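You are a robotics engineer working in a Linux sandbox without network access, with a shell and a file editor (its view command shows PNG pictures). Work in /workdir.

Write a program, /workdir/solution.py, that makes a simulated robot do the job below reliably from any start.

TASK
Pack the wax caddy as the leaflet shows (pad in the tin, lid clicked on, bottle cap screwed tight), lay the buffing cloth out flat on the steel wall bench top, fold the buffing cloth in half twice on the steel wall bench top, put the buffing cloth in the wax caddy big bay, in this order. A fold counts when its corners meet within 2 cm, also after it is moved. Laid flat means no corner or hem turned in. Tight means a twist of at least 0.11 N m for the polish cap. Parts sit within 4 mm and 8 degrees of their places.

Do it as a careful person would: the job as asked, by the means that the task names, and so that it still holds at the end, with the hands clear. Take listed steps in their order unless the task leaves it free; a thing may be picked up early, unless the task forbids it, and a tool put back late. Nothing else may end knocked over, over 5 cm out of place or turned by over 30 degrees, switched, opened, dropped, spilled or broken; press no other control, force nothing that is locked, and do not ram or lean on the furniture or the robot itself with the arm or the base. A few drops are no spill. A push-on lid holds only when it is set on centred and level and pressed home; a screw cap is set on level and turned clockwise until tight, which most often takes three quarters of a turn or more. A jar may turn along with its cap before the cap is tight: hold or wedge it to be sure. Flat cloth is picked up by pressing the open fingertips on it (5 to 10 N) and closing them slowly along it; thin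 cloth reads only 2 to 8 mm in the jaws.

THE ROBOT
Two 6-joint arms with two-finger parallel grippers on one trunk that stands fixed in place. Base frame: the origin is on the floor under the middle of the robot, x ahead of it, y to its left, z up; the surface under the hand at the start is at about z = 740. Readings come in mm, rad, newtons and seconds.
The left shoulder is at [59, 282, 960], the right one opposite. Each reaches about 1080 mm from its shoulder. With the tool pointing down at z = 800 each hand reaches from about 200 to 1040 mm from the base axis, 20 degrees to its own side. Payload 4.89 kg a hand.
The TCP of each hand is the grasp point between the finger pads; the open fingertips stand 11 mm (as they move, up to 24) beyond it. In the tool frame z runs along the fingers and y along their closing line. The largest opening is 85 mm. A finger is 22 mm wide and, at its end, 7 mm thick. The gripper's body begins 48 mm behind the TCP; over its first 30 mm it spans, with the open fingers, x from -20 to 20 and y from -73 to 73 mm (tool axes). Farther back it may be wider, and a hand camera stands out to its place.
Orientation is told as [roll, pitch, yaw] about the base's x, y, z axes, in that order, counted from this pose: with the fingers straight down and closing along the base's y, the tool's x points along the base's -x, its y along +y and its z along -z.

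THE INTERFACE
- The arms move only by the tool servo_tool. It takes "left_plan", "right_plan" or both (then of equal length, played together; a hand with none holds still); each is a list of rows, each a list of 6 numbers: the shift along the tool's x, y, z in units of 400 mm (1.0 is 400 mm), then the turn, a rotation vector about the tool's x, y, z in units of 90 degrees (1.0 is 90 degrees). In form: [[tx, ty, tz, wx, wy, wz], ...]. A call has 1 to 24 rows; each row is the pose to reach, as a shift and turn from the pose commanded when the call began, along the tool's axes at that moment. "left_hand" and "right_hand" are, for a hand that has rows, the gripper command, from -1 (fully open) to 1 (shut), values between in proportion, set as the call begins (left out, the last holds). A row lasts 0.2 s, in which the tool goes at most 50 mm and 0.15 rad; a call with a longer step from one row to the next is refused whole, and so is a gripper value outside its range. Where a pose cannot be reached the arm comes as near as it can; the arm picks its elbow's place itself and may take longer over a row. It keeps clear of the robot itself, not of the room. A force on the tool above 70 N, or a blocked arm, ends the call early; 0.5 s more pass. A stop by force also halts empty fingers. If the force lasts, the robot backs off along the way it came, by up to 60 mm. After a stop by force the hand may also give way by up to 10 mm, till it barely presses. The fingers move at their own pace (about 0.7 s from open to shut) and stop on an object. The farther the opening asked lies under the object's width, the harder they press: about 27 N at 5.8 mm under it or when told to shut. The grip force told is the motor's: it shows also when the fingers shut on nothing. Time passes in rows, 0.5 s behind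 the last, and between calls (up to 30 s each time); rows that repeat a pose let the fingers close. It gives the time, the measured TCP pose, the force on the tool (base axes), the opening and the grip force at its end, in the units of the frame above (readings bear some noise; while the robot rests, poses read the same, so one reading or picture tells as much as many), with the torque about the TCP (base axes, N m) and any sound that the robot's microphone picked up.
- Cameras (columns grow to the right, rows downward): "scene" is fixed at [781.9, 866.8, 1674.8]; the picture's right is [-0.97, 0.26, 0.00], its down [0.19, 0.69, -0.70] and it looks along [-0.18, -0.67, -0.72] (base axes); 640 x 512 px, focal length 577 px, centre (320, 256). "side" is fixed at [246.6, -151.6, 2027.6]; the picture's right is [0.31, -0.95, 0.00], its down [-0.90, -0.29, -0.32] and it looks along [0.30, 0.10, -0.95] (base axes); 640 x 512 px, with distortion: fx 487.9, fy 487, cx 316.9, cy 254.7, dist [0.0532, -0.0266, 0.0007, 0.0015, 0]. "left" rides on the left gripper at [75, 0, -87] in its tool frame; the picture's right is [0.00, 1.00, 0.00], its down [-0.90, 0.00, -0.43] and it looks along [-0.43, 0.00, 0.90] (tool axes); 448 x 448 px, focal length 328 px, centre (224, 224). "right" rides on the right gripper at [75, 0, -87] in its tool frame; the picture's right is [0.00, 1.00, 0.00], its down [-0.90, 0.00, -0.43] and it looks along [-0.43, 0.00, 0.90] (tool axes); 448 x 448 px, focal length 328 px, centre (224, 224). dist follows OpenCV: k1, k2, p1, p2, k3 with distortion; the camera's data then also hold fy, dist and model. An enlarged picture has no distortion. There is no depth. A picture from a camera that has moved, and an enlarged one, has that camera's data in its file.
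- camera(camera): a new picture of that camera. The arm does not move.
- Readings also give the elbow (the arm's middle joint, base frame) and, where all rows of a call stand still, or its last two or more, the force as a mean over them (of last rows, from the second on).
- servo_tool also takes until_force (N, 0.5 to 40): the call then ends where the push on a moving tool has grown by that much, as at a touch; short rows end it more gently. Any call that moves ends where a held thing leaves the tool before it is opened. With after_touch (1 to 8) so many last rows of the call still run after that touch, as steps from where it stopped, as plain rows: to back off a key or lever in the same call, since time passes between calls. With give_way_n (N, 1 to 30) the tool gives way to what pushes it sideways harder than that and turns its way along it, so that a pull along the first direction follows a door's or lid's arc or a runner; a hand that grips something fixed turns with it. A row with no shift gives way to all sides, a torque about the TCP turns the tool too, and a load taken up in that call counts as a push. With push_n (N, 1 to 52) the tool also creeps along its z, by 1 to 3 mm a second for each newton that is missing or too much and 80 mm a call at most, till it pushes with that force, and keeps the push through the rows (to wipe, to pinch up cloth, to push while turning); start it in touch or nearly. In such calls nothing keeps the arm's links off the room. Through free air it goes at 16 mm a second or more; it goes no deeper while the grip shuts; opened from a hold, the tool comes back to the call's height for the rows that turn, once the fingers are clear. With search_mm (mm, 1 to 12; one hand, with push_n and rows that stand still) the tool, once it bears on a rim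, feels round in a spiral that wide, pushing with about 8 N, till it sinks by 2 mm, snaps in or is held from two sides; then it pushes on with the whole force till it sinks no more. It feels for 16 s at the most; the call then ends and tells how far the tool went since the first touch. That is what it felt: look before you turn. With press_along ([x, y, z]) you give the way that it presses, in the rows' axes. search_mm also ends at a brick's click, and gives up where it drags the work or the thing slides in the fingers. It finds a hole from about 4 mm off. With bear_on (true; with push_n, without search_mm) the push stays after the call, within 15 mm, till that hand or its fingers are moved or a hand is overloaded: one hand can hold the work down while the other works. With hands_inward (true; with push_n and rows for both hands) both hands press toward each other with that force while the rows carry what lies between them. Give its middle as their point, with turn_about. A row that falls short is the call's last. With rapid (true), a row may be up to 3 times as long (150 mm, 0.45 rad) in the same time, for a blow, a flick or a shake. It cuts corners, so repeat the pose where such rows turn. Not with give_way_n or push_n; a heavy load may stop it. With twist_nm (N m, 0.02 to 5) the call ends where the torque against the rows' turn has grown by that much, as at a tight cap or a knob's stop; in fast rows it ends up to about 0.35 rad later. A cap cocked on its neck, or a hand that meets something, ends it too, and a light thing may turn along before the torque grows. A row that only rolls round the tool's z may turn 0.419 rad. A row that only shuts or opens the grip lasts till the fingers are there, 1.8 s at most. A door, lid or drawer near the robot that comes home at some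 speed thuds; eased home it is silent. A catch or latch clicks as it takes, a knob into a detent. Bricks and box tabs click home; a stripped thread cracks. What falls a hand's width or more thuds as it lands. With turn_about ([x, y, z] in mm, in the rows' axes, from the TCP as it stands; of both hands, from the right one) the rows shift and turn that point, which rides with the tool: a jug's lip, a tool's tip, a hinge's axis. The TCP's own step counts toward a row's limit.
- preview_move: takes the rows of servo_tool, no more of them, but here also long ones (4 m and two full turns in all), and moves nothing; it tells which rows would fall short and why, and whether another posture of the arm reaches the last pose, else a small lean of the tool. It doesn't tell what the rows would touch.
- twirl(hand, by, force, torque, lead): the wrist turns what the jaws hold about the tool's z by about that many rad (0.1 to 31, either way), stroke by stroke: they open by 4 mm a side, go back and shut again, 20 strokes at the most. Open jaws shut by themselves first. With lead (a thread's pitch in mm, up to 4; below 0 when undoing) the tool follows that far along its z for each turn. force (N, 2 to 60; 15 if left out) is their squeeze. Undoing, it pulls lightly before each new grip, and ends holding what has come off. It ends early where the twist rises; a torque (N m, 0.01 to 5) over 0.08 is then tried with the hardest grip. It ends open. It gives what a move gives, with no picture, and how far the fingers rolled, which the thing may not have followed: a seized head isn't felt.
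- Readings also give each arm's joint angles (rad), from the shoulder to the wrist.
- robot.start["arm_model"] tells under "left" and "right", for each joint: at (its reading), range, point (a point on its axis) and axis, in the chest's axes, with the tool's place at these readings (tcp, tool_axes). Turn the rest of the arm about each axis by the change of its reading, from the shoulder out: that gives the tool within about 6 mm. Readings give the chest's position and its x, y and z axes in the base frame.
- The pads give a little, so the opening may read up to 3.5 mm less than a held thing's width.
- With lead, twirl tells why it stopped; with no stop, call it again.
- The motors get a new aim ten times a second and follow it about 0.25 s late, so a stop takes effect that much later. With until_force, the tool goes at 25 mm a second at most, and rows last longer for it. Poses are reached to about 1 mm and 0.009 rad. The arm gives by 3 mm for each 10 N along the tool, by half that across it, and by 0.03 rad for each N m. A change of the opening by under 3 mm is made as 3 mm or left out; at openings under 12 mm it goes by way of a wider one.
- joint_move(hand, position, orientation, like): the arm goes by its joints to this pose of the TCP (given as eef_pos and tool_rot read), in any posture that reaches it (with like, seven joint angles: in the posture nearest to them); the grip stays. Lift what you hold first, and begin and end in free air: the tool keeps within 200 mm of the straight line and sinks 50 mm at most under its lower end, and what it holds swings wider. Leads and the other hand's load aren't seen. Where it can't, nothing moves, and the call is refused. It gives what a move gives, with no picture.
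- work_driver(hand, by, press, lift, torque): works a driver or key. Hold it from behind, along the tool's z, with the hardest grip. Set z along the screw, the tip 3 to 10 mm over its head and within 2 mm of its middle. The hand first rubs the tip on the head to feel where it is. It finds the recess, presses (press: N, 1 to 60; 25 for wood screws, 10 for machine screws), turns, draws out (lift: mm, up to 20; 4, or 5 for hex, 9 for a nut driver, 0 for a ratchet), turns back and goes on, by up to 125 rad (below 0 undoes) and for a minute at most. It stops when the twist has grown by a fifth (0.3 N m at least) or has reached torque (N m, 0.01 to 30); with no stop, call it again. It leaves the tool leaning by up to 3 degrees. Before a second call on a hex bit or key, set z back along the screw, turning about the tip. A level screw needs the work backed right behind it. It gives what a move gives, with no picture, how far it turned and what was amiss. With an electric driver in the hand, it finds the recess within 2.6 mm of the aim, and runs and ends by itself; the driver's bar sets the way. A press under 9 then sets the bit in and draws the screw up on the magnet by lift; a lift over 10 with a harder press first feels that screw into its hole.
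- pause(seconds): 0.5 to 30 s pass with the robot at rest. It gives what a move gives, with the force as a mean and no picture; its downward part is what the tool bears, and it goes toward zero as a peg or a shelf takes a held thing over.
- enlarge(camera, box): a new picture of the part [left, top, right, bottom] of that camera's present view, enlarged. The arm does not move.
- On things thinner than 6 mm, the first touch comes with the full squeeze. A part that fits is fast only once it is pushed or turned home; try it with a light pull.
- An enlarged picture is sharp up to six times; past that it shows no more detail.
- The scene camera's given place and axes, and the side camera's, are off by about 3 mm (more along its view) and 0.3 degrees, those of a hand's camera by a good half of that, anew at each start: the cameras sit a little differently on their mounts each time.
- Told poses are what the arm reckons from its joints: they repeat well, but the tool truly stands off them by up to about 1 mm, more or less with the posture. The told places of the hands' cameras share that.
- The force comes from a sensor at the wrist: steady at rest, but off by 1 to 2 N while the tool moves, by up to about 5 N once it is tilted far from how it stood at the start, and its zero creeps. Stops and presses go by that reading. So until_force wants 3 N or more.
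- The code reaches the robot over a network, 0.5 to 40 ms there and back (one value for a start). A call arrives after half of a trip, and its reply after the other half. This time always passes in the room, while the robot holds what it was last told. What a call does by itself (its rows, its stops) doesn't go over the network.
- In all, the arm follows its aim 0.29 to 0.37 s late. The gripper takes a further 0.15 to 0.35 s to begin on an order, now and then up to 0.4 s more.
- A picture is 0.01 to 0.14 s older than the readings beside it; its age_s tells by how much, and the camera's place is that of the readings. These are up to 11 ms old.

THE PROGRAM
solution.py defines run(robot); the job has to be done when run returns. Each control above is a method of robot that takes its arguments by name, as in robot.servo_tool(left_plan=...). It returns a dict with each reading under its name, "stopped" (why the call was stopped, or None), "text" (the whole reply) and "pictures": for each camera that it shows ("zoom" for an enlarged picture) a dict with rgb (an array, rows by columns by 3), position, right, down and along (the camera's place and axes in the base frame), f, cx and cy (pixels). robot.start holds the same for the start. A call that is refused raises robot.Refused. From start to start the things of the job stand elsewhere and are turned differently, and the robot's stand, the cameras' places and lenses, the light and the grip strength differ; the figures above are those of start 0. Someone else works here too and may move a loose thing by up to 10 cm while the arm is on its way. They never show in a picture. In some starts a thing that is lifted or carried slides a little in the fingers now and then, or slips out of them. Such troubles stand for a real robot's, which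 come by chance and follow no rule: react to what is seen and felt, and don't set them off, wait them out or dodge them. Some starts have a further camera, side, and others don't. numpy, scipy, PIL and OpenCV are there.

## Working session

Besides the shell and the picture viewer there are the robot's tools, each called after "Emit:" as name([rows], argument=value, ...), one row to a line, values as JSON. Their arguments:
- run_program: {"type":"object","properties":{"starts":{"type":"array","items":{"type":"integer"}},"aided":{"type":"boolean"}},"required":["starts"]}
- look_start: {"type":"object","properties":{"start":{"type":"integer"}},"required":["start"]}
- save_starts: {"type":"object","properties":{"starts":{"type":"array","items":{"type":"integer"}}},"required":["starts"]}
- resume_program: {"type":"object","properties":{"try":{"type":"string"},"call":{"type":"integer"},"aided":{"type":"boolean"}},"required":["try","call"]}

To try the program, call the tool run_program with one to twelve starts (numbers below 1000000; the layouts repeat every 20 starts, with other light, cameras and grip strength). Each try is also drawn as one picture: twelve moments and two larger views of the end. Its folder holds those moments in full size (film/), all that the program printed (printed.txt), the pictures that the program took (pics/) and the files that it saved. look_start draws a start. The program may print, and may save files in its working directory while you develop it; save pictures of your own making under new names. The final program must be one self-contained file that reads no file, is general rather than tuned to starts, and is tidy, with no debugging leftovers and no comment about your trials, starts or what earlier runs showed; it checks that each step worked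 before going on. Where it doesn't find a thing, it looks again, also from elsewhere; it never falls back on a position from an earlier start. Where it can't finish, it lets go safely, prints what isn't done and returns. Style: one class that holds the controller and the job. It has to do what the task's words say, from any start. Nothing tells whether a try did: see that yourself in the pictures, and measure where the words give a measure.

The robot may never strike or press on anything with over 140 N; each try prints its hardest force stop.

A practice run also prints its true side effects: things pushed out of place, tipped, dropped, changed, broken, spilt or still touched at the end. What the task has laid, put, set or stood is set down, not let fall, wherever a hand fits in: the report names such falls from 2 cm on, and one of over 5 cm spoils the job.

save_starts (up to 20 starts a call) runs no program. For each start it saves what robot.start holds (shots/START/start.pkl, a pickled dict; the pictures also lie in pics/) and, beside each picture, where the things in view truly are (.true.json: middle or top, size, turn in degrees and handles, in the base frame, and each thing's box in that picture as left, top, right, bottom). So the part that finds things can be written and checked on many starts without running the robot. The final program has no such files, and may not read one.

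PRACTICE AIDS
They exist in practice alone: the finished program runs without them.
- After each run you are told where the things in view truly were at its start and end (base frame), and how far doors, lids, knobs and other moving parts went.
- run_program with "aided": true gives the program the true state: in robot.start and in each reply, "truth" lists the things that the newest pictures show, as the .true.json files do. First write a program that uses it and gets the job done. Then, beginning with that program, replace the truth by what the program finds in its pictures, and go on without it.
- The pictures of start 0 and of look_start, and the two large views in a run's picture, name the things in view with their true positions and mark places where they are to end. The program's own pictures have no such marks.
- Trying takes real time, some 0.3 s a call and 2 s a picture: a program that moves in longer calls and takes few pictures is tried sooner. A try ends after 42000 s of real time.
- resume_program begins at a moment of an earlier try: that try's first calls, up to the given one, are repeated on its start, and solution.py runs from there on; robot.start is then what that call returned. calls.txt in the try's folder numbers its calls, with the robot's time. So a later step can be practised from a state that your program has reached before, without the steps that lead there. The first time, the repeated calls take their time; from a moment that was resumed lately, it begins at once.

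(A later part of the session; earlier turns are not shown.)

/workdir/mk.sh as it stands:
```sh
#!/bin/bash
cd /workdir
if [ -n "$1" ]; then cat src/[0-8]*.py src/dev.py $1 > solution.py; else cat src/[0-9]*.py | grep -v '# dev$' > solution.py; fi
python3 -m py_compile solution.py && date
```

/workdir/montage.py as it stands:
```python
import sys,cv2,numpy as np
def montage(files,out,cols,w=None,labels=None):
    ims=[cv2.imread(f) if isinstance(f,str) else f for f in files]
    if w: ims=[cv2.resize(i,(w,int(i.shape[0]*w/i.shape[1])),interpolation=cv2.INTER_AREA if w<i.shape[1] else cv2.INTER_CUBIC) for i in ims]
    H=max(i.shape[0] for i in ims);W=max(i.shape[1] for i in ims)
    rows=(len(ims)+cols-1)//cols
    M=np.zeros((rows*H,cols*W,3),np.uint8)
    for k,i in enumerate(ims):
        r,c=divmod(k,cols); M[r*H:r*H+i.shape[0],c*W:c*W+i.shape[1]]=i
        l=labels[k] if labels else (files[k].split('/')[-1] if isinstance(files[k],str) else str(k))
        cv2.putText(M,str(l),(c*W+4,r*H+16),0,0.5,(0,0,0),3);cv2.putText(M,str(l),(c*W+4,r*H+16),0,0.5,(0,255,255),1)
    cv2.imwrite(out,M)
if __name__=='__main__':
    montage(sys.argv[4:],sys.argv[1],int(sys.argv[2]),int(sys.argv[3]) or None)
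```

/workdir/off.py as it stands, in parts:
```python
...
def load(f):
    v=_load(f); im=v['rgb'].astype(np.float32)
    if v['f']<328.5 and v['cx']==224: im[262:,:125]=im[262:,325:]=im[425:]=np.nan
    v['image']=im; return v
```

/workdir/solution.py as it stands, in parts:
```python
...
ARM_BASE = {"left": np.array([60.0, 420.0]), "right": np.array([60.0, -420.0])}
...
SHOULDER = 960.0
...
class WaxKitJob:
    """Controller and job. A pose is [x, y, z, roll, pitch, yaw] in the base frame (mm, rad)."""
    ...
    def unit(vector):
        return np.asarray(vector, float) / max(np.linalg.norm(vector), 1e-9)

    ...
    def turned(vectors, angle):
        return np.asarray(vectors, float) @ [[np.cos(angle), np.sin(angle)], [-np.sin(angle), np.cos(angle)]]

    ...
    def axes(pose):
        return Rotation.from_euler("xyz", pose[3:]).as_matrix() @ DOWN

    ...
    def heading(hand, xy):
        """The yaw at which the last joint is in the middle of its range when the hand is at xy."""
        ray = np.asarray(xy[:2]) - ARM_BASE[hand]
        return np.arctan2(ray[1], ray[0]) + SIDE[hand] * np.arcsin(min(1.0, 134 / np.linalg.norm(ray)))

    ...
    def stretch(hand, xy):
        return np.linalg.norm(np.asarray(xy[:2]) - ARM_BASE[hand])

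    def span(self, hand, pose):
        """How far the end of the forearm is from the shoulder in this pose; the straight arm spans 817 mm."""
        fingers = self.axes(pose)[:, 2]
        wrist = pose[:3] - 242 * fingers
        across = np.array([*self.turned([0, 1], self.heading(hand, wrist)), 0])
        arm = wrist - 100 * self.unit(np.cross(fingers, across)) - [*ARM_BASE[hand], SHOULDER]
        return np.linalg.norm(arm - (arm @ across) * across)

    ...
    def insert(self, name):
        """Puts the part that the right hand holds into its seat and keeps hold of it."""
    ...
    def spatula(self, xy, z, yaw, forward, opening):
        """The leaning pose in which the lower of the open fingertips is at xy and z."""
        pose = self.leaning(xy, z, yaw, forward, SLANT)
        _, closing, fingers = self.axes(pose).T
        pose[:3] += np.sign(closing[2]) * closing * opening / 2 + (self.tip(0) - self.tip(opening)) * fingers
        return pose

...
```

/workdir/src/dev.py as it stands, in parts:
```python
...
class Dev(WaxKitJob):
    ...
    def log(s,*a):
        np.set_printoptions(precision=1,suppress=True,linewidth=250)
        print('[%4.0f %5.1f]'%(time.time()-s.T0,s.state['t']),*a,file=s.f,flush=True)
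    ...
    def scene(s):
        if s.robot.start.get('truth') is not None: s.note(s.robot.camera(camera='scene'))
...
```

```bash
cd /workdir; awk '$2>275 && $2<302' runs/057_start132/calls.txt; ls runs/057_start132/film; ls runs/057_start132/p04[0-9]*.png runs/057_start132/p03[89]*.png; python3 - <<'E'
import json,glob
for n in (42,43,44,45):
    f=glob.glob('runs/057_start132/p%03d_*.json'%n)[0]; d=json.load(open(f)); print(f,d['pose'],d['t'],d['around'])
E
sed -n 1,4p runs/057_start132/log.txt | cut -c1-400
```

```text
195 276.1 s servo_tool
196 278.8 s servo_tool
197 280.3 s servo_tool
198 281.5 s servo_tool
199 282.7 s servo_tool
200 284.6 s servo_tool
201 286.2 s servo_tool
202 287.4 s servo_tool
203 289.0 s servo_tool
204 290.7 s servo_tool
205 292.9 s servo_tool
206 292.9 s enlarge
207 294.7 s servo_tool
208 294.7 s enlarge
209 296.1 s servo_tool
210 296.2 s enlarge
211 297.5 s servo_tool
212 297.5 s enlarge
213 298.8 s servo_tool
214 298.8 s enlarge
215 300.0 s servo_tool
216 300.0 s enlarge
00_0s.png
01_22s.png
02_52s.png
03_70s.png
04_95s.png
05_126s.png
06_181s.png
07_226s.png
08_312s.png
09_389s.png
10_513s.png
11_562s.png
runs/057_start132/p038_spot_cloth_.png
runs/057_start132/p039_view_cloth_.png
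runs/057_start132/p040_view_cloth_.png
runs/057_start132/p041_view_cloth_.png
runs/057_start132/p042_view_cloth_.png
runs/057_start132/p043_spot_cloth_.png
runs/057_start132/p044_spot_cloth_.png
runs/057_start132/p045_view_cloth_.png
runs/057_start132/p046_view_cloth_.png
runs/057_start132/p047_view_cloth_.png
runs/057_start132/p048_view_cloth_.png
runs/057_start132/p049_spot_cloth_.png
runs/057_start132/p042_view_cloth_.json [692.3, 115.5, 1056.0, -0.429, 0.234, 0.002000000000000099] 253.1 [638.0, -38.0, 740.0]
runs/057_start132/p043_spot_cloth_.json [618.9, 9.6, 1157.9, 0.002, 0.232, 0.003999999999999837] 292.9 [565.0, 10.0, 740.0]
runs/057_start132/p044_spot_cloth_.json [772.5, 235.9, 1166.9, -0.044, 0.077, -2.220446049250313e-16] 294.7 [791.0, 216.0, 740.0]
runs/057_start132/p045_view_cloth_.json [699.5, 210.8, 1079.6, -0.005, -0.197, -0.003000000000000211] 296.1 [798.0, 211.0, 740.0]
[   0   0.0] VAR True
[  47  13.2] survey [ 689. -430.] [ 819. -297.  819.  123.] {}
[ 284  84.0] swept [('tin', [519.0, 457.0, 759.0]), ('pad', [436.0, -617.0, 748.0]), ('lid', [371.0, -620.0, 752.0]), ('bottle', [379.0, 463.0, 784.0]), ('cap', [381.0, 379.0, 748.0]), ('brush', [449.0, 456.0, 778.0])] [ 689. -430.]
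[ 310  92.0] VIEW p13 0.291 0.3 788.0 2.5 3.8T3 4.4 4.4 6.1 [[820, 312, 741], [888, 264, 761], [696, 204, 742], [711, 327, 741]]
```

```bash
cd /workdir; python3 montage.py m1.png 3 450 runs/057_start132/p043_*.png runs/057_start132/p044_*.png runs/057_start132/film/08_312s.png; cat runs/057_start132/printed.txt | head
```

```text
(no output)
```

View /workdir/m1.png

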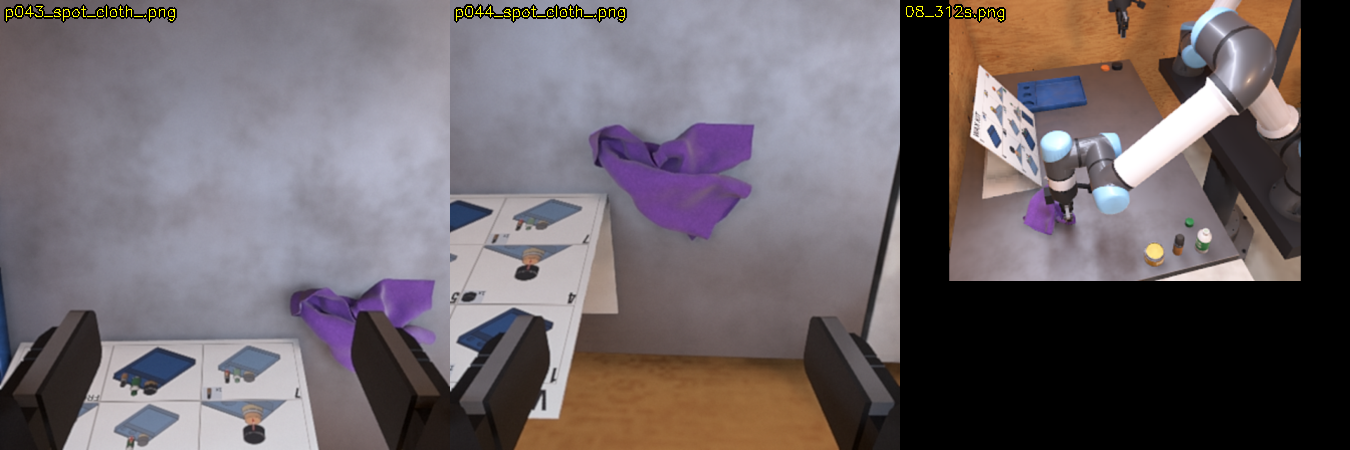

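```bash
cd /workdir; sed -n 1,2p runs/057_start138/log.txt | cut -c1-200; grep swept runs/057_start138/log.txt | cut -c1-400; grep -l "meet the robot" runs/05*/log.txt runs/04*/log.txt; grep -h "meet the robot" runs/05[0-6]*/log.txt | grep -v sweep | cut -c1-220 | head -20; ls runs/057_start132/pics | head -8; cat runs/057_start132/pics/$(ls runs/057_start132/pics | grep json | sed -n 5p) | head -40; python3 - <<'E'
import pickle,glob
f=sorted(glob.glob('shots/*/start.pkl'))[0]; d=pickle.load(open(f,'rb'))
import json; print(json.dumps(d['arm_model']['right'])[:1500])
E
```

```text
[   0   0.0] VAR True
[  44  11.5] survey [ 590. -330.] [ 779.2 -118.7  749.9  300.2] {}
[ 379 119.6] swept [('tin', [421.0, 559.0, 759.0]), ('pad', [286.0, 426.0, 748.0]), ('lid', [273.0, -520.0, 752.0]), ('bottle', [279.0, 556.0, 784.0]), ('cap', [461.0, -25.0, 748.0]), ('brush', [350.0, 553.0, 778.0])] [ 590. -330.]
runs/051_start88/log.txt
runs/051_start89/log.txt
runs/051_start90/log.txt
runs/051_start93/log.txt
runs/051_start94/log.txt
runs/051_start97/log.txt
runs/051_start98/log.txt
runs/051_start99/log.txt
runs/052_start89/log.txt
runs/053_start4/log.txt
runs/056_start109/log.txt
runs/057_start106/log.txt
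runs/057_start108/log.txt
runs/057_start113/log.txt
runs/057_start114/log.txt
runs/057_start116/log.txt
runs/057_start117/log.txt
runs/057_start118/log.txt
runs/057_start119/log.txt
runs/057_start138/log.txt
runs/040_start9/log.txt
[2807 509.2]   !STOP ['catch_hem', 'fold_twice', 'fold_cloth', 'run']  ["left hand out of reach, approached as far as the arm can: row 2 (row 2: the arm would meet the robot's body; short by 4.0 mm and 0.0 rad)"]
[2824 510.1]   !STOP ['catch_hem', 'fold_twice', 'fold_cloth', 'run']  ["left hand out of reach, approached as far as the arm can: row 1 (row 1: the arm would meet the robot's body; short by 10.0 mm and 0.0 rad)"]
[3192 548.7]   !STOP ['catch_hem', 'fold_twice', 'fold_cloth', 'run']  ["left hand out of reach, approached as far as the arm can: row 1 (row 1: the arm would meet the robot's body; short by 3.0 mm and 0.0 rad)"]
[2901 540.5]   !STOP ['catch_hem', 'fold_twice', 'fold_cloth', 'run']  ["left hand out of reach, approached as far as the arm can: row 1 (row 1: the arm would meet the robot's body; short by 3.0 mm and 0.0 rad)"]
[3745 644.8]   !STOP ['catch_hem', 'fold_twice', 'fold_cloth', 'run']  ["left hand out of reach, approached as far as the arm can: row 1 (row 1: the arm would meet the robot's body; short by 5.0 mm and 0.0 rad)"]
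[3194 534.1]   !STOP ['swing', 'fold_over', 'fold_twice', 'fold_cloth']  ["right hand out of reach, approached as far as the arm can: row 6 (row 6: the arm would meet the robot's body; short by 10.0 mm and 0.035 rad)"]
[2737 481.1]   !STOP ['catch_hem', 'fold_twice', 'fold_cloth', 'run']  ["left hand out of reach, approached as far as the arm can: row 3 (row 3: the arm would meet the robot's body; short by 8.0 mm and 0.0 rad)"]
[4431 622.0]   !STOP ['catch_hem', 'fold_twice', 'fold_cloth', 'run']  ["left hand out of reach, approached as far as the arm can: row 2 (row 2: the arm would meet the robot's body; short by 8.0 mm and 0.0 rad)"]
[3259 526.8]   !STOP ['catch_hem', 'fold_twice', 'fold_cloth', 'run']  ["left hand out of reach, approached as far as the arm can: row 3 (row 3: the arm would meet the robot's body; short by 8.0 mm and 0.0 rad)", 'stops 
[   5   1.9] 0.87 340 "left hand would fall short: row 16, 17, 18, 19, 20, 21, 22, 23 (row 16: the arm would meet the robot's body; short by 6.0 mm and 0.0 rad; no clear posture reaches the last pose from here; it does w
[   6   1.9] 0.87 350 "left hand would fall short: row 17, 18, 19, 20, 21, 22, 23 (row 17: the arm would meet the robot's body; short by 8.0 mm and 0.0 rad; no clear posture reaches the last pose from here; it does with 
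[   6   1.9] 0.87 360 "left hand would fall short: row 18, 19, 20, 21, 22, 23 (row 18: the arm would meet the robot's body; short by 8.0 mm and 0.0 rad; no clear posture reaches the last pose from here; it does with the 
[   6   1.9] 0.87 370 "left hand would fall short: row 17, 18, 19, 20, 21, 22, 23 (row 17: the arm would meet the robot's body; short by 6.0 mm and 0.0 rad; no clear posture reaches the last pose from here; it does with 
[   7   1.9] 0.87 380 "left hand would fall short: row 16, 17, 18, 19, 20, 21, 22, 23 (row 16: the arm would meet the robot's body; short by 6.0 mm and 0.0 rad; no clear posture reaches the last pose from here; it does w
[   7   1.9] 0.87 390 "left hand would fall short: row 15, 16, 17, 18, 19, 20, 21, 22, 23 (row 15: the arm would meet the robot's body; short by 6.0 mm and 0.0 rad; no clear posture reaches the last pose from here; it do
[   8   1.9] 0.87 400 "left hand would fall short: row 14, 15, 16, 17, 18, 19, 20, 21, 22, 23 (row 14: the arm would meet the robot's body; short by 6.0 mm and 0.0 rad; no clear posture reaches the last pose from here; i
[   8   1.9] 0.87 410 "left hand would fall short: row 13, 14, 15, 16, 17, 18, 19, 20, 21, 22, 23 (row 13: the arm would meet the robot's body; short by 6.0 mm and 0.0 rad; no clear posture reaches the last pose from her
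[   9   1.9] 0.87 420 "left hand would fall short: row 12, 13, 14, 15, 16, 17, 18, 19, 20, 21, 22, 23 (row 12: the arm would meet the robot's body; short by 6.0 mm and 0.0 rad; no clear posture reaches the last pose from
[   9   1.9] 0.87 430 "left hand would fall short: row 11, 12, 13, 14, 15, 16, 17, 18, 19, 20, 21, 22, 23 (row 11: the arm would meet the robot's body; short by 6.0 mm and 0.0 rad; no clear posture reaches the last pose 
[  10   1.9] 0.87 440 "left hand would fall short: row 13, 14, 15, 16, 17, 18, 19, 20, 21, 22, 23 (row 13: the arm would meet the robot's body; short by 13.0 mm and 0.0 rad; no clear posture reaches the last pose from he
000_left.json
000_left.png
000_right.json
000_right.png
000_scene.json
000_scene.png
000_side.json
000_side.png
{"position": [380.7, 479.5, 1261.6], "right": [-0.0002, 1.0, 0.0046], "down": [0.9591, -0.0012, 0.2828], "along": [0.2828, 0.0044, -0.9591], "f": 327.9, "cx": 224.0, "cy": 224.0, "age_s": 0.046}{"at": [0.1103, 0.22497, 0.0, 1.50692, 1.73329, 1.57132, 0.11065], "range": [[-2.96706, 2.96706], [-1.65806, 1.95477], [0.0, 0.0], [0.03491, 2.86234], [-1.15192, 4.76475], [-2.96706, 2.96706], [-3.05433, 3.05433]], "point": [[60.0, -420.0, 0.0], [44.8, -282.8, 0.0], [44.8, -282.8, 0.0], [153.5, -402.6, 414.3], [538.0, -360.0, 351.4], [524.1, -233.8, 351.4], [623.6, -222.8, 251.5]], "axis": [[0.0, 0.0, 1.0], [-0.1101, 0.9939, 0.0], [0.0, 0.0, 0.0], [-0.1101, 0.9939, 0.0], [0.1101, -0.9939, 0.0], [-0.9939, -0.1101, -0.0012], [0.0013, -0.0004, -1.0]], "slides": [false, false, false, false, false, false, false], "tcp": [623.8, -222.8, 109.4], "tool_axes": [[-1.0, 0.0004, -0.0013], [0.0004, 1.0, -0.0004], [0.0013, -0.0004, -1.0]]}
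```

```bash
cd /workdir; ./mk.sh >/dev/null; cat > /tmp/sp.py <<'E'
import sys; sys.path.insert(0,'/workdir')
from solution import *
s=WaxKitJob.__new__(WaxKitJob)
def show(n,h,p):
    p=np.array(p,float); f=s.axes(p)[:,2]; w=p[:3]-242*f
    across=np.array([*s.turned([0,1],s.heading(h,w)),0]); arm=w-100*s.unit(np.cross(f,across))-[*ARM_BASE[h],SHOULDER]; arm=arm-(arm@across)*across
    print(n,h,p.round(2),'span %.0f'%s.span(h,p),'wrist',w.round(),'stretch of wrist %.0f'%s.stretch(h,w),'arm',arm.round())
turn=np.radians(-18); inward=s.turned([0,1],turn)
p=s.spatula(np.array([365,-108.]),748,turn,-inward,6); show('113 strip end','right',p)
for dz in (20,40,80,130): show(' up','right',p+[0,0,dz,0,0,0])
for z in (890,830,790): show('138 sweep','right',[270,-520,z,0,0,0]); show('138 sweep','left',[280,555,z,0,0,0]); show('138 sweep','left',[350,555,z,0,0,0]); show('138 sweep','left',[280,485,z,0,0,0])
for z in (890,1040,1100): show('park','left',[400,540,z,0,0,0]); show('park','right',[400,-390,z,0,0,0])
for x in (325,350,380,420):
  for y in (-200,-140,-80):
    p=s.spatula(np.array([x,y+0.]),748,0,np.array([0,-1.]),6); show('strip','right',p); 
for x in (325,350,380):
  for y in (130,200,260):
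    p=s.spatula(np.array([x,y+0.]),748,0,np.array([0,1.]),6); show('strip','left',p); 
E
python3 /tmp/sp.py; grep -h "meet the robot" runs/057*/log.txt runs/056*/log.txt| grep -v "sweep" | grep -v "park" | cut -c1-200; grep -n "meet the robot" runs/056_start109/log.txt | cut -c1-200
```

```text
113 strip end right [ 3.6028e+02 -1.2254e+02  7.6703e+02  8.0000e-01  0.0000e+00 -3.1000e-01] span 160 wrist [ 307. -288.  936.] stretch of wrist 280 arm [150.  -1. -54.]
 up right [ 3.6028e+02 -1.2254e+02  7.8703e+02  8.0000e-01  0.0000e+00 -3.1000e-01] span 154 wrist [ 307. -288.  956.] stretch of wrist 280 arm [150.  -1. -34.]
 up right [ 3.6028e+02 -1.2254e+02  8.0703e+02  8.0000e-01  0.0000e+00 -3.1000e-01] span 151 wrist [ 307. -288.  976.] stretch of wrist 280 arm [150.  -1. -14.]
 up right [ 3.6028e+02 -1.2254e+02  8.4703e+02  8.0000e-01  0.0000e+00 -3.1000e-01] span 152 wrist [ 307. -288. 1016.] stretch of wrist 280 arm [150.  -1.  26.]
 up right [ 3.6028e+02 -1.2254e+02  8.9703e+02  8.0000e-01  0.0000e+00 -3.1000e-01] span 168 wrist [ 307. -288. 1066.] stretch of wrist 280 arm [150.  -1.  76.]
138 sweep right [ 270. -520.  890.    0.    0.    0.] span 194 wrist [ 270. -520. 1132.] stretch of wrist 233 arm [ 44. -79. 172.]
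138 sweep left [280. 555. 890.   0.   0.   0.] span 210 wrist [ 280.  555. 1132.] stretch of wrist 258 arm [ 55. 107. 172.]
138 sweep left [350. 555. 890.   0.   0.   0.] span 257 wrist [ 350.  555. 1132.] stretch of wrist 320 arm [123. 145. 172.]
138 sweep left [280. 485. 890.   0.   0.   0.] span 192 wrist [ 280.  485. 1132.] stretch of wrist 229 arm [ 53.  68. 172.]
138 sweep right [ 270. -520.  830.    0.    0.    0.] span 144 wrist [ 270. -520. 1072.] stretch of wrist 233 arm [ 44. -79. 112.]
138 sweep left [280. 555. 830.   0.   0.   0.] span 165 wrist [ 280.  555. 1072.] stretch of wrist 258 arm [ 55. 107. 112.]
138 sweep left [350. 555. 830.   0.   0.   0.] span 221 wrist [ 350.  555. 1072.] stretch of wrist 320 arm [123. 145. 112.]
138 sweep left [280. 485. 830.   0.   0.   0.] span 141 wrist [ 280.  485. 1072.] stretch of wrist 229 arm [ 53.  68. 112.]
138 sweep right [ 270. -520.  790.    0.    0.    0.] span 115 wrist [ 270. -520. 1032.] stretch of wrist 233 arm [ 44. -79.  72.]
138 sweep left [280. 555. 790.   0.   0.   0.] span 140 wrist [ 280.  555. 1032.] stretch of wrist 258 arm [ 55. 107.  72.]
138 sweep left [350. 555. 790.   0.   0.   0.] span 204 wrist [ 350.  555. 1032.] stretch of wrist 320 arm [123. 145.  72.]
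138 sweep left [280. 485. 790.   0.   0.   0.] span 112 wrist [ 280.  485. 1032.] stretch of wrist 229 arm [53. 68. 72.]
park left [400. 540. 890.   0.   0.   0.] span 291 wrist [ 400.  540. 1132.] stretch of wrist 361 arm [176. 155. 172.]
park right [ 400. -390.  890.    0.    0.    0.] span 274 wrist [ 400. -390. 1132.] stretch of wrist 341 arm [203. -66. 172.]
park left [ 400.  540. 1040.    0.    0.    0.] span 398 wrist [ 400.  540. 1282.] stretch of wrist 361 arm [176. 155. 322.]
park right [ 400. -390. 1040.    0.    0.    0.] span 387 wrist [ 400. -390. 1282.] stretch of wrist 341 arm [203. -66. 322.]
park left [ 400.  540. 1100.    0.    0.    0.] span 448 wrist [ 400.  540. 1342.] stretch of wrist 361 arm [176. 155. 382.]
park right [ 400. -390. 1100.    0.    0.    0.] span 438 wrist [ 400. -390. 1342.] stretch of wrist 341 arm [203. -66. 382.]
strip right [ 325.   -215.29  767.03    0.8     0.      0.  ] span 139 wrist [ 325. -389.  936.] stretch of wrist 267 arm [127. -55.  14.]
strip right [ 325.   -155.29  767.03    0.8     0.      0.  ] span 148 wrist [ 325. -329.  936.] stretch of wrist 280 arm [145. -25.  -7.]
strip right [325.   -95.29 767.03   0.8    0.     0.  ] span 177 wrist [ 325. -269.  936.] stretch of wrist 305 arm [174.  11. -31.]
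strip right [ 350.   -215.29  767.03    0.8     0.      0.  ] span 166 wrist [ 350. -389.  936.] stretch of wrist 292 arm [154. -60.  11.]
strip right [ 350.   -155.29  767.03    0.8     0.      0.  ] span 174 wrist [ 350. -329.  936.] stretch of wrist 304 arm [172. -26.  -9.]
strip right [350.   -95.29 767.03   0.8    0.     0.  ] span 201 wrist [ 350. -269.  936.] stretch of wrist 327 arm [198.  12. -30.]
strip right [ 380.   -215.29  767.03    0.8     0.      0.  ] span 198 wrist [ 380. -389.  936.] stretch of wrist 322 arm [187. -65.   8.]
strip right [ 380.   -155.29  767.03    0.8     0.      0.  ] span 206 wrist [ 380. -329.  936.] stretch of wrist 333 arm [204. -28. -10.]
strip right [380.   -95.29 767.03   0.8    0.     0.  ] span 230 wrist [ 380. -269.  936.] stretch of wrist 354 arm [227.  12. -30.]
strip right [ 420.   -215.29  767.03    0.8     0.      0.  ] span 240 wrist [ 420. -389.  936.] stretch of wrist 361 arm [229. -69.   4.]
strip right [ 420.   -155.29  767.03    0.8     0.      0.  ] span 247 wrist [ 420. -329.  936.] stretch of wrist 371 arm [245. -30. -12.]
strip right [420.   -95.29 767.03   0.8    0.     0.  ] span 268 wrist [ 420. -269.  936.] stretch of wrist 390 arm [267.  13. -29.]
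strip left [325.   145.29 767.03  -0.8    0.     0.  ] span 151 wrist [325. 319. 936.] stretch of wrist 284 arm [150.  19. -11.]
strip left [325.   215.29 767.03  -0.8    0.     0.  ] span 139 wrist [325. 389. 936.] stretch of wrist 267 arm [127.  55.  14.]
strip left [325.   275.29 767.03  -0.8    0.     0.  ] span 148 wrist [325. 449. 936.] stretch of wrist 267 arm [117.  86.  28.]
strip left [350.   145.29 767.03  -0.8    0.     0.  ] span 177 wrist [350. 319. 936.] stretch of wrist 307 arm [176.  20. -13.]
strip left [350.   215.29 767.03  -0.8    0.     0.  ] span 166 wrist [350. 389. 936.] stretch of wrist 292 arm [154.  60.  11.]
strip left [350.   275.29 767.03  -0.8    0.     0.  ] span 173 wrist [350. 449. 936.] stretch of wrist 291 arm [144.  94.  25.]
strip left [380.   145.29 767.03  -0.8    0.     0.  ] span 209 wrist [380. 319. 936.] stretch of wrist 336 arm [207.  22. -14.]
strip left [380.   215.29 767.03  -0.8    0.     0.  ] span 198 wrist [380. 389. 936.] stretch of wrist 322 arm [187.  65.   8.]
strip left [380.   275.29 767.03  -0.8    0.     0.  ] span 204 wrist [380. 449. 936.] stretch of wrist 321 arm [176. 101.  21.]
[2852 390.9]   !STOP ['uncurl', 'flatten', 'run']  ["right hand out of reach, approached as far as the arm can: row 1 (row 1: the arm would meet the robot's body; short by 4.0 mm and 0.0 rad)"]
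[3004 419.5]   !STOP ['fly', 'uncurl', 'flatten', 'run']  ["right hand out of reach, approached as far as the arm can: row 1 (row 1: the arm would meet the robot's body; short by 46.0 mm and 0.0 rad)"
[2865 468.5]   !STOP ['fly', 'view_cloth', 'flatten', 'fold_cloth']  ["left hand out of reach, approached as far as the arm can: row 2 (row 2: the arm would meet the robot's body; short by 31.0 mm and
[2908 481.6]   !STOP ['fly', 'view_cloth', 'flatten', 'fold_cloth']  ["left hand out of reach, approached as far as the arm can: row 2 (row 2: the arm would meet the robot's body; short by 31.0 mm and
[2953 494.8]   !STOP ['fly', 'view_cloth', 'flatten', 'fold_cloth']  ["left hand out of reach, approached as far as the arm can: row 2 (row 2: the arm would meet the robot's body; short by 31.0 mm and
93:[2865 468.5]   !STOP ['fly', 'view_cloth', 'flatten', 'fold_cloth']  ["left hand out of reach, approached as far as the arm can: row 2 (row 2: the arm would meet the robot's body; short by 31.0 mm 
100:[2908 481.6]   !STOP ['fly', 'view_cloth', 'flatten', 'fold_cloth']  ["left hand out of reach, approached as far as the arm can: row 2 (row 2: the arm would meet the robot's body; short by 31.0 mm
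107:[2953 494.8]   !STOP ['fly', 'view_cloth', 'flatten', 'fold_cloth']  ["left hand out of reach, approached as far as the arm can: row 2 (row 2: the arm would meet the robot's body; short by 31.0 mm
```

```bash
cd /workdir; for d in runs/056_start1* runs/055_start* runs/054_start*; do echo "== $d"; grep -h "GAUGE" $d/log.txt | tail -2 | cut -c1-150; done 2>/dev/null | head -100; grep -h SHORT runs/057*/log.txt | cut -c1-110 | head -30
```

```text
== runs/056_start100
[3675 569.3] GAUGE p81 size [154.1 152.2] spread 13 [[633, 123, 741], [635, 117, 741], [631, 122, 751], [639, 116, 750]] mid [[562.5, 118.1], [489.8, 
[4048 601.6] GAUGE p84 size [156.1 156.4] spread 9 [[613, -308, 746], [615, -311, 745], [616, -313, 752], [619, -305, 750]] mid [[687.2, -309.0], [612
== runs/056_start101
[3750 567.8] GAUGE p86 size [150.7 152.9] spread 11 [[635, 116, 741], [630, 119, 750], [635, 115, 749], [634, 119, 744]] mid [[561.4, 116.4], [490.3, 
[4085 597.2] GAUGE p89 size [153.  153.5] spread 13 [[567, -307, 745], [570, -316, 754], [573, -306, 754], [569, -307, 747]] mid [[644.1, -307.7], [56
== runs/056_start102
[3738 569.7] GAUGE p86 size [153.6 156.7] spread 15 [[641, 133, 741], [643, 128, 741], [634, 137, 749], [647, 132, 743]] mid [[573.0, 133.8], [498.6, 
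[4037 598.5] GAUGE p89 size [154.5 155.4] spread 17 [[616, -248, 746], [616, -248, 745], [619, -259, 757], [620, -246, 750]] mid [[691.0, -245.0], [61
== runs/056_start103
[3933 601.7] GAUGE p89 size [153.  153.4] spread 15 [[633, 115, 743], [635, 112, 741], [629, 116, 749], [642, 109, 745]] mid [[566.8, 111.0], [494.2, 
[4224 631.4] GAUGE p92 size [152.9 155.5] spread 17 [[582, -296, 747], [584, -296, 745], [582, -308, 754], [589, -293, 751]] mid [[656.8, -301.4], [57
== runs/056_start104
[3621 559.9] GAUGE p82 size [150.9 154.6] spread 13 [[612, 128, 742], [613, 125, 741], [603, 132, 746], [615, 128, 744]] mid [[542.5, 126.9], [469.9, 
[3959 590.2] GAUGE p85 size [154.1 151.8] spread 10 [[536, -241, 746], [538, -242, 745], [532, -249, 750], [536, -241, 748]] mid [[611.0, -246.2], [52
== runs/056_start105
[3757 586.0] GAUGE p84 size [154.  153.7] spread 15 [[626, 123, 742], [632, 122, 748], [640, 119, 742], [627, 125, 743]] mid [[563.3, 116.3], [497.6, 
[4066 616.2] GAUGE p87 size [159.6 155.7] spread 15 [[613, -304, 746], [624, -312, 752], [624, -299, 748], [616, -304, 748]] mid [[691.5, -299.5], [61
== runs/056_start106
== runs/056_start107
[4020 641.6] GAUGE p113 size [154.9 154.7] spread 15 [[629, 118, 743], [637, 119, 750], [643, 116, 743], [630, 123, 746]] mid [[564.2, 112.8], [501.0,
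[4305 673.2] GAUGE p116 size [157.7 156.7] spread 13 [[654, -364, 748], [660, -370, 753], [662, -358, 749], [653, -364, 750]] mid [[728.6, -354.0], [6
== runs/056_start108
== runs/056_start109
== runs/056_start110
[4033 685.1] GAUGE p93 size [157.2 158.9] spread 20 [[595, 128, 747], [598, 125, 741], [599, 122, 747], [611, 116, 744]] mid [[533.5, 121.6], [460.0, 
[4290 717.1] GAUGE p96 size [161.2 160.3] spread 20 [[515, -301, 751], [514, -302, 745], [523, -306, 750], [531, -293, 751]] mid [[593.7, -303.6], [51
== runs/056_start111
[3508 546.4] GAUGE p78 size [152.5 154.2] spread 25 [[619, 125, 741], [627, 109, 741], [611, 128, 745], [626, 121, 743]] mid [[554.3, 119.4], [484.8, 
[3839 576.2] GAUGE p81 size [155.1 156.6] spread 16 [[573, -405, 746], [577, -404, 745], [572, -415, 750], [577, -400, 749]] mid [[650.7, -402.8], [57
== runs/055_start85
== runs/054_start85
[3096 428.9]   SHORT right 4 0.02 [ 558.1 -203.4  769.2    0.8    0.    -0.3] None
[3096 428.9]   SHORT left 6 0.01 [ 623.3 -209.9  791.8    0.    -0.6   -1.9] None
[3110 430.1]   SHORT right 11 0.02 [ 544.4 -200.4  766.6    0.8    0.    -0.3] None
[3110 430.1]   SHORT left 15 0.01 [ 621.8 -214.4  782.3   -0.    -0.4   -1.9] None
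[3129 431.4]   SHORT right 30 0.02 [ 523.5 -193.7  766.6    0.8    0.    -0.3] stopped in row 4 (right hand): 
[3129 431.4]   SHORT left 22 0.07 [ 621.1 -216.9  777.2   -0.    -0.3   -1.9] stopped in row 4 (right hand): t
[3162 434.0]   SHORT right 106 0.04 [ 402.  -154.7  766.6    0.8    0.    -0.3] stopped in row 11 (right hand)
[3162 434.0]   SHORT left 24 0.07 [ 621.1 -216.9  777.2   -0.    -0.3   -1.9] stopped in row 11 (right hand): 
[3191 436.5]   SHORT right 67 0.06 [ 401.5 -156.2  764.7    0.8    0.    -0.3] stopped in row 10 (right hand):
[3191 436.5]   SHORT left 26 0.09 [ 621.1 -216.9  777.2   -0.    -0.3   -1.9] stopped in row 10 (right hand): 
[3219 438.7]   SHORT right 86 0.08 [ 353.6 -138.7  767.     0.8    0.    -0.3] stopped in row 9 (right hand): 
[3219 438.7]   SHORT left 30 0.11 [ 621.1 -216.9  777.2   -0.    -0.3   -1.9] stopped in row 9 (right hand): t
[2503 400.1]   SHORT left 5 0.01 [475.7 155.8 766.6  -0.8   0.   -0. ] None
[2503 400.1]   SHORT right 5 0.02 [553.2 142.2 782.3   0.   -0.4   1.5] None
[2517 401.6]   SHORT left 5 0.01 [453.7 156.6 766.6  -0.8   0.   -0. ] None
[2517 401.6]   SHORT right 6 0.02 [553.3 144.8 777.2   0.   -0.3   1.5] None
```

```bash
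cd /workdir; cat > /tmp/cr.py <<'E'
import re,glob,numpy as np
n=0
for f in sorted(glob.glob('runs/05[1-7]*/log.txt')):
    L=open(f).read().split('\n')
    for i,l in enumerate(L):
        m=re.search(r"spots \{'left': \(array\(\[(.*?),(.*?)\]\), (-?\d+)\), 'right': \(array\(\[(.*?),(.*?)\]\), (-?\d+)\)",l)
        if not m or 'SPREAD' not in L[i-1]: continue
        a=np.array([float(v) for v in m.groups()]); d=a[:2]-a[3:5]; D=np.hypot(*d); turn=np.arctan2(d[1],d[0])-np.pi/2
        tw=np.radians(a[[2,5]])-turn; tw=(tw+np.pi)%(2*np.pi)-np.pi
        old=132+70*np.sin(turn)**2; new=132+max(70*np.sin(turn)**2,42*np.sin(np.clip(tw*(1,-1),0,np.pi/2)).sum()); n+=1
        if new>old+3 and D<new+36: print(f[5:18],'D %.0f old %.0f new %.0f'%(D,old,new),np.degrees(tw).round(),L[i+1][13:170])
print(n)
E
python3 /tmp/cr.py; python3 - <<'E'
import json,glob
for s in range(20):
    fs=glob.glob(f'/workdir/shots/{s}/pics/*scene.true.json')+glob.glob(f'/workdir/shots/{s}/*scene.true.json')
    if not fs: continue
    d=json.load(open(fs[0])); d=d if isinstance(d,list) else d.get('things',d)
    print(s,[(t['name'],t.get('turn'),t.get('centre')) for t in d if t['name']=='wax caddy'])
E
grep -h "UNCURL" runs/057*/log.txt | cut -c1-80 | head -50
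```

```text
051_start91/l D 157 old 138 new 202 [ 48. -68.] shut | l [758.1, 240.0, 766.2] F[0.9, 6.1, 8.2] o2.4 g20.9 | r [718.6, 103.1, 766.3] F[1.2, -6.7, 8.4] o2.0 g21.1  
051_start91/l D 168 old 143 new 147 [20.  5.] shut | l [374.2, 147.2, 766.9] F[2.4, -2.4, 2.0] o3.2 g21.4 | r [432.4, 17.5, 766.9] F[-1.3, 1.9, 7.3] o4.0 g4.9  
051_start91/l D 176 old 135 new 162 [46. 15.] shut | l [385.0, 135.8, 767.6] F[1.5, -0.7, 7.0] o2.0 g20.3 | r [412.3, -0.9, 768.0] F[0.1, 0.6, 7.0] o2.0 g20.8  
051_start94/l D 179 old 155 new 167 [ 19. -31.] shut | l [600.0, 132.2, 765.6] F[-1.7, 0.7, 7.1] o2.8 g5.7 | r [510.2, 6.5, 765.5] F[0.7, -0.7, 6.8] o2.8 g4.8  
051_start95/l D 187 old 152 new 158 [  5. -32.] shut | l [713.0, 123.5, 766.7] F[-0.6, -0.5, 7.5] o2.4 g21.9 | r [632.6, -4.5, 765.8] F[-0.6, 1.0, 8.3] o1.5 g21.9  
051_start95/l D 197 old 171 new 194 [ 58. -38.] shut | l [621.7, 62.2, 765.8] F[-1.4, -0.9, 6.9] o5.2 g2.7 | r [750.9, -51.1, 766.6] F[-0.3, -0.9, 7.6] o4.8 g4.8  
051_start95/l D 196 old 172 new 194 [ 59. -38.] shut | l [619.9, 61.0, 765.8] F[-2.4, -0.6, 6.3] o3.6 g3.4 | r [748.3, -51.6, 766.7] F[0.9, 0.7, 6.1] o4.1 g21.5  
051_start95/l D 211 old 134 new 190 [ 69. -26.] shut | l [397.2, 118.8, 767.2] F[-0.6, -0.8, 4.9] o3.2 g7.6 | r [426.9, -52.2, 767.1] F[-0.5, -1.2, 8.5] o2.4 g7.0  
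051_start95/l D 176 old 156 new 164 [37. -9.] shut | l [774.7, 166.7, 765.6] F[-0.1, -1.9, 8.3] o4.8 g2.7 | r [681.8, 41.4, 765.8] F[-0.3, 0.5, 6.2] o2.8 g6.5  
051_start96/l D 226 old 167 new 198 [ 67. -40.] shut | l [603.3, 181.3, 765.5] F[0.8, 0.9, 6.6] o2.8 g9.3 | r [468.8, 46.9, 767.1] F[0.2, -1.2, 6.6] o8.0 g19.5  
055_start85/l D 172 old 134 new 216 [ 92. -93.]   !STOP ['fly', 'touch', 'pinch', 'take_hem']  ['left hand out of reach, approached as far as the arm can: row 1 (row 1: the arm would meet the other arm; sh
056_start102/ D 198 old 149 new 176 [ 19. -47.] shut | l [715.0, 181.3, 766.1] F[0.8, -0.5, 6.9] o2.0 g18.9 | r [635.8, 40.6, 766.1] F[0.5, -0.1, 7.4] o2.8 g10.7  
057_start106/ D 196 old 152 new 170 [ 14. -42.] shut | l [695.9, 127.6, 765.4] F[0.3, -0.9, 7.3] o2.4 g35.9 | r [609.0, -5.6, 765.9] F[1.7, 0.2, 6.4] o2.4 g35.0  
057_start112/ D 153 old 135 new 193 [ 62. -35.] shut | l [491.1, -0.7, 768.1] F[0.9, 0.3, 6.6] o2.4 g16.5 | r [460.8, -130.8, 767.4] F[0.2, -1.5, 7.6] o1.9 g12.7  
057_start112/ D 192 old 133 new 192 [ 78. -26.] shut | l [738.5, 97.1, 769.2] F[0.1, 0.2, 9.1] o6.1 g22.1 | r [757.1, -58.1, 769.0] F[1.4, -1.4, 8.7] o6.4 g29.4  
057_start112/ D 181 old 136 new 180 [ 63. -14.] shut | l [716.6, 88.3, 767.9] F[0.9, 0.2, 6.9] o8.3 g30.1 | r [752.6, -50.1, 768.4] F[0.2, -1.6, 6.6] o2.9 g38.6  
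057_start112/ D 184 old 151 new 190 [ 58. -33.] shut | l [425.9, 151.3, 767.1] F[-0.4, 0.8, 8.0] o2.9 g38.4 | r [502.8, 22.2, 766.6] F[0.3, 0.7, 5.9] o2.4 g38.7  
057_start138/ D 173 old 139 new 157 [37.  5.] shut | l [668.3, 188.0, 765.7] F[-0.3, -0.8, 6.3] o2.4 g26.7 | r [625.2, 55.8, 767.1] F[-1.0, -0.9, 6.3] o2.4 g8.6  
057_start138/ D 154 old 146 new 215 [ 86. -81.] blocked | l [573.8, 29.4, 841.0] F[-3.5, -0.5, 23.1] o36.4 g0.1 | r [640.7, -108.3, 819.4] F[3.3, -0.7, -23.4] o36.0 g0.1  
135
0 [('wax caddy', None, [730.0, -380.0, 755.0])]
1 [('wax caddy', None, [680.0, -380.0, 755.0])]
2 [('wax caddy', None, [730.0, -330.0, 755.0])]
3 [('wax caddy', None, [680.0, -380.0, 755.0])]
4 [('wax caddy', None, [630.0, -330.0, 755.0])]
5 [('wax caddy', None, [730.0, -380.0, 755.0])]
6 [('wax caddy', None, [630.0, -380.0, 755.0])]
7 []
8 [('wax caddy', None, [630.0, -280.0, 755.0])]
9 [('wax caddy', None, [680.0, -430.0, 755.0])]
10 [('wax caddy', None, [630.0, -380.0, 755.0])]
11 [('wax caddy', None, [680.0, -480.0, 755.0])]
12 [('wax caddy', None, [730.0, -430.0, 755.0])]
13 [('wax caddy', None, [730.0, -380.0, 755.0])]
14 [('wax caddy', None, [630.0, -380.0, 755.0])]
15 [('wax caddy', None, [730.0, -430.0, 755.0])]
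16 [('wax caddy', None, [630.0, -330.0, 755.0])]
17 [('wax caddy', None, [630.0, -380.0, 755.0])]
18 [('wax caddy', None, [630.0, -330.0, 755.0])]
19 [('wax caddy', None, [630.0, -380.0, 755.0])]
[2208 326.1] UNCURL [ 421.8 -149.9] [ 561.8 -145.5]
[2553 376.0] UNCURL [408.9 117.6] [548.7 128.5]
[3357 506.8] UNCURL [372.2 144.6] [512.  147.5]
[3678 558.2] UNCURL [362.3 150.5] [501.7 160.5]
[3994 612.5] UNCURL [353.5 159.2] [493.2 172.2]
[1960 273.9] UNCURL [ 399.8 -147.9] [ 538.5 -163.3]
[2270 317.7] UNCURL [ 368.5 -139.8] [ 515.9 -170. ]
[2613 363.7] UNCURL [ 361.4 -146.1] [ 509.8 -180.8]
[2925 406.4] UNCURL [ 354.6 -151.8] [ 604.1 -230.5]
[1600 256.6] UNCURL [427.7 138.6] [567.3 145.5]
[2309 375.1] UNCURL [402.7 170.1] [542.  163.5]
[2147 331.9] UNCURL [ 378.1 -105.9] [640.3 -93.5]
[3094 485.7] UNCURL [370.5 -96.6] [632.8 -98.5]
[3585 557.9] UNCURL [ 320.3 -119.8] [ 582.  -108.2]
[4058 628.8] UNCURL [ 283.3 -141.5] [ 544.5 -120.4]
[1655 248.4] UNCURL [639.5 163.8] [376.3 165.8]
[2586 398.3] UNCURL [330.1 151.8] [592.8 150.4]
[2955 457.4] UNCURL [338.  154.9] [477.7 151.5]
[2790 419.1] UNCURL [351.3 203.4] [491.  206.5]
[2938 448.9] UNCURL [359.3 217.3] [498.2 212.4]
[2016 277.2] UNCURL [333.5 141.5] [473.3 140.5]
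[2350 343.8] UNCURL [ 575.3 -152.6] [ 435.6 -146.5]
[3852 538.4] UNCURL [ 385.3 -104.7] [ 525.3 -108.5]
```

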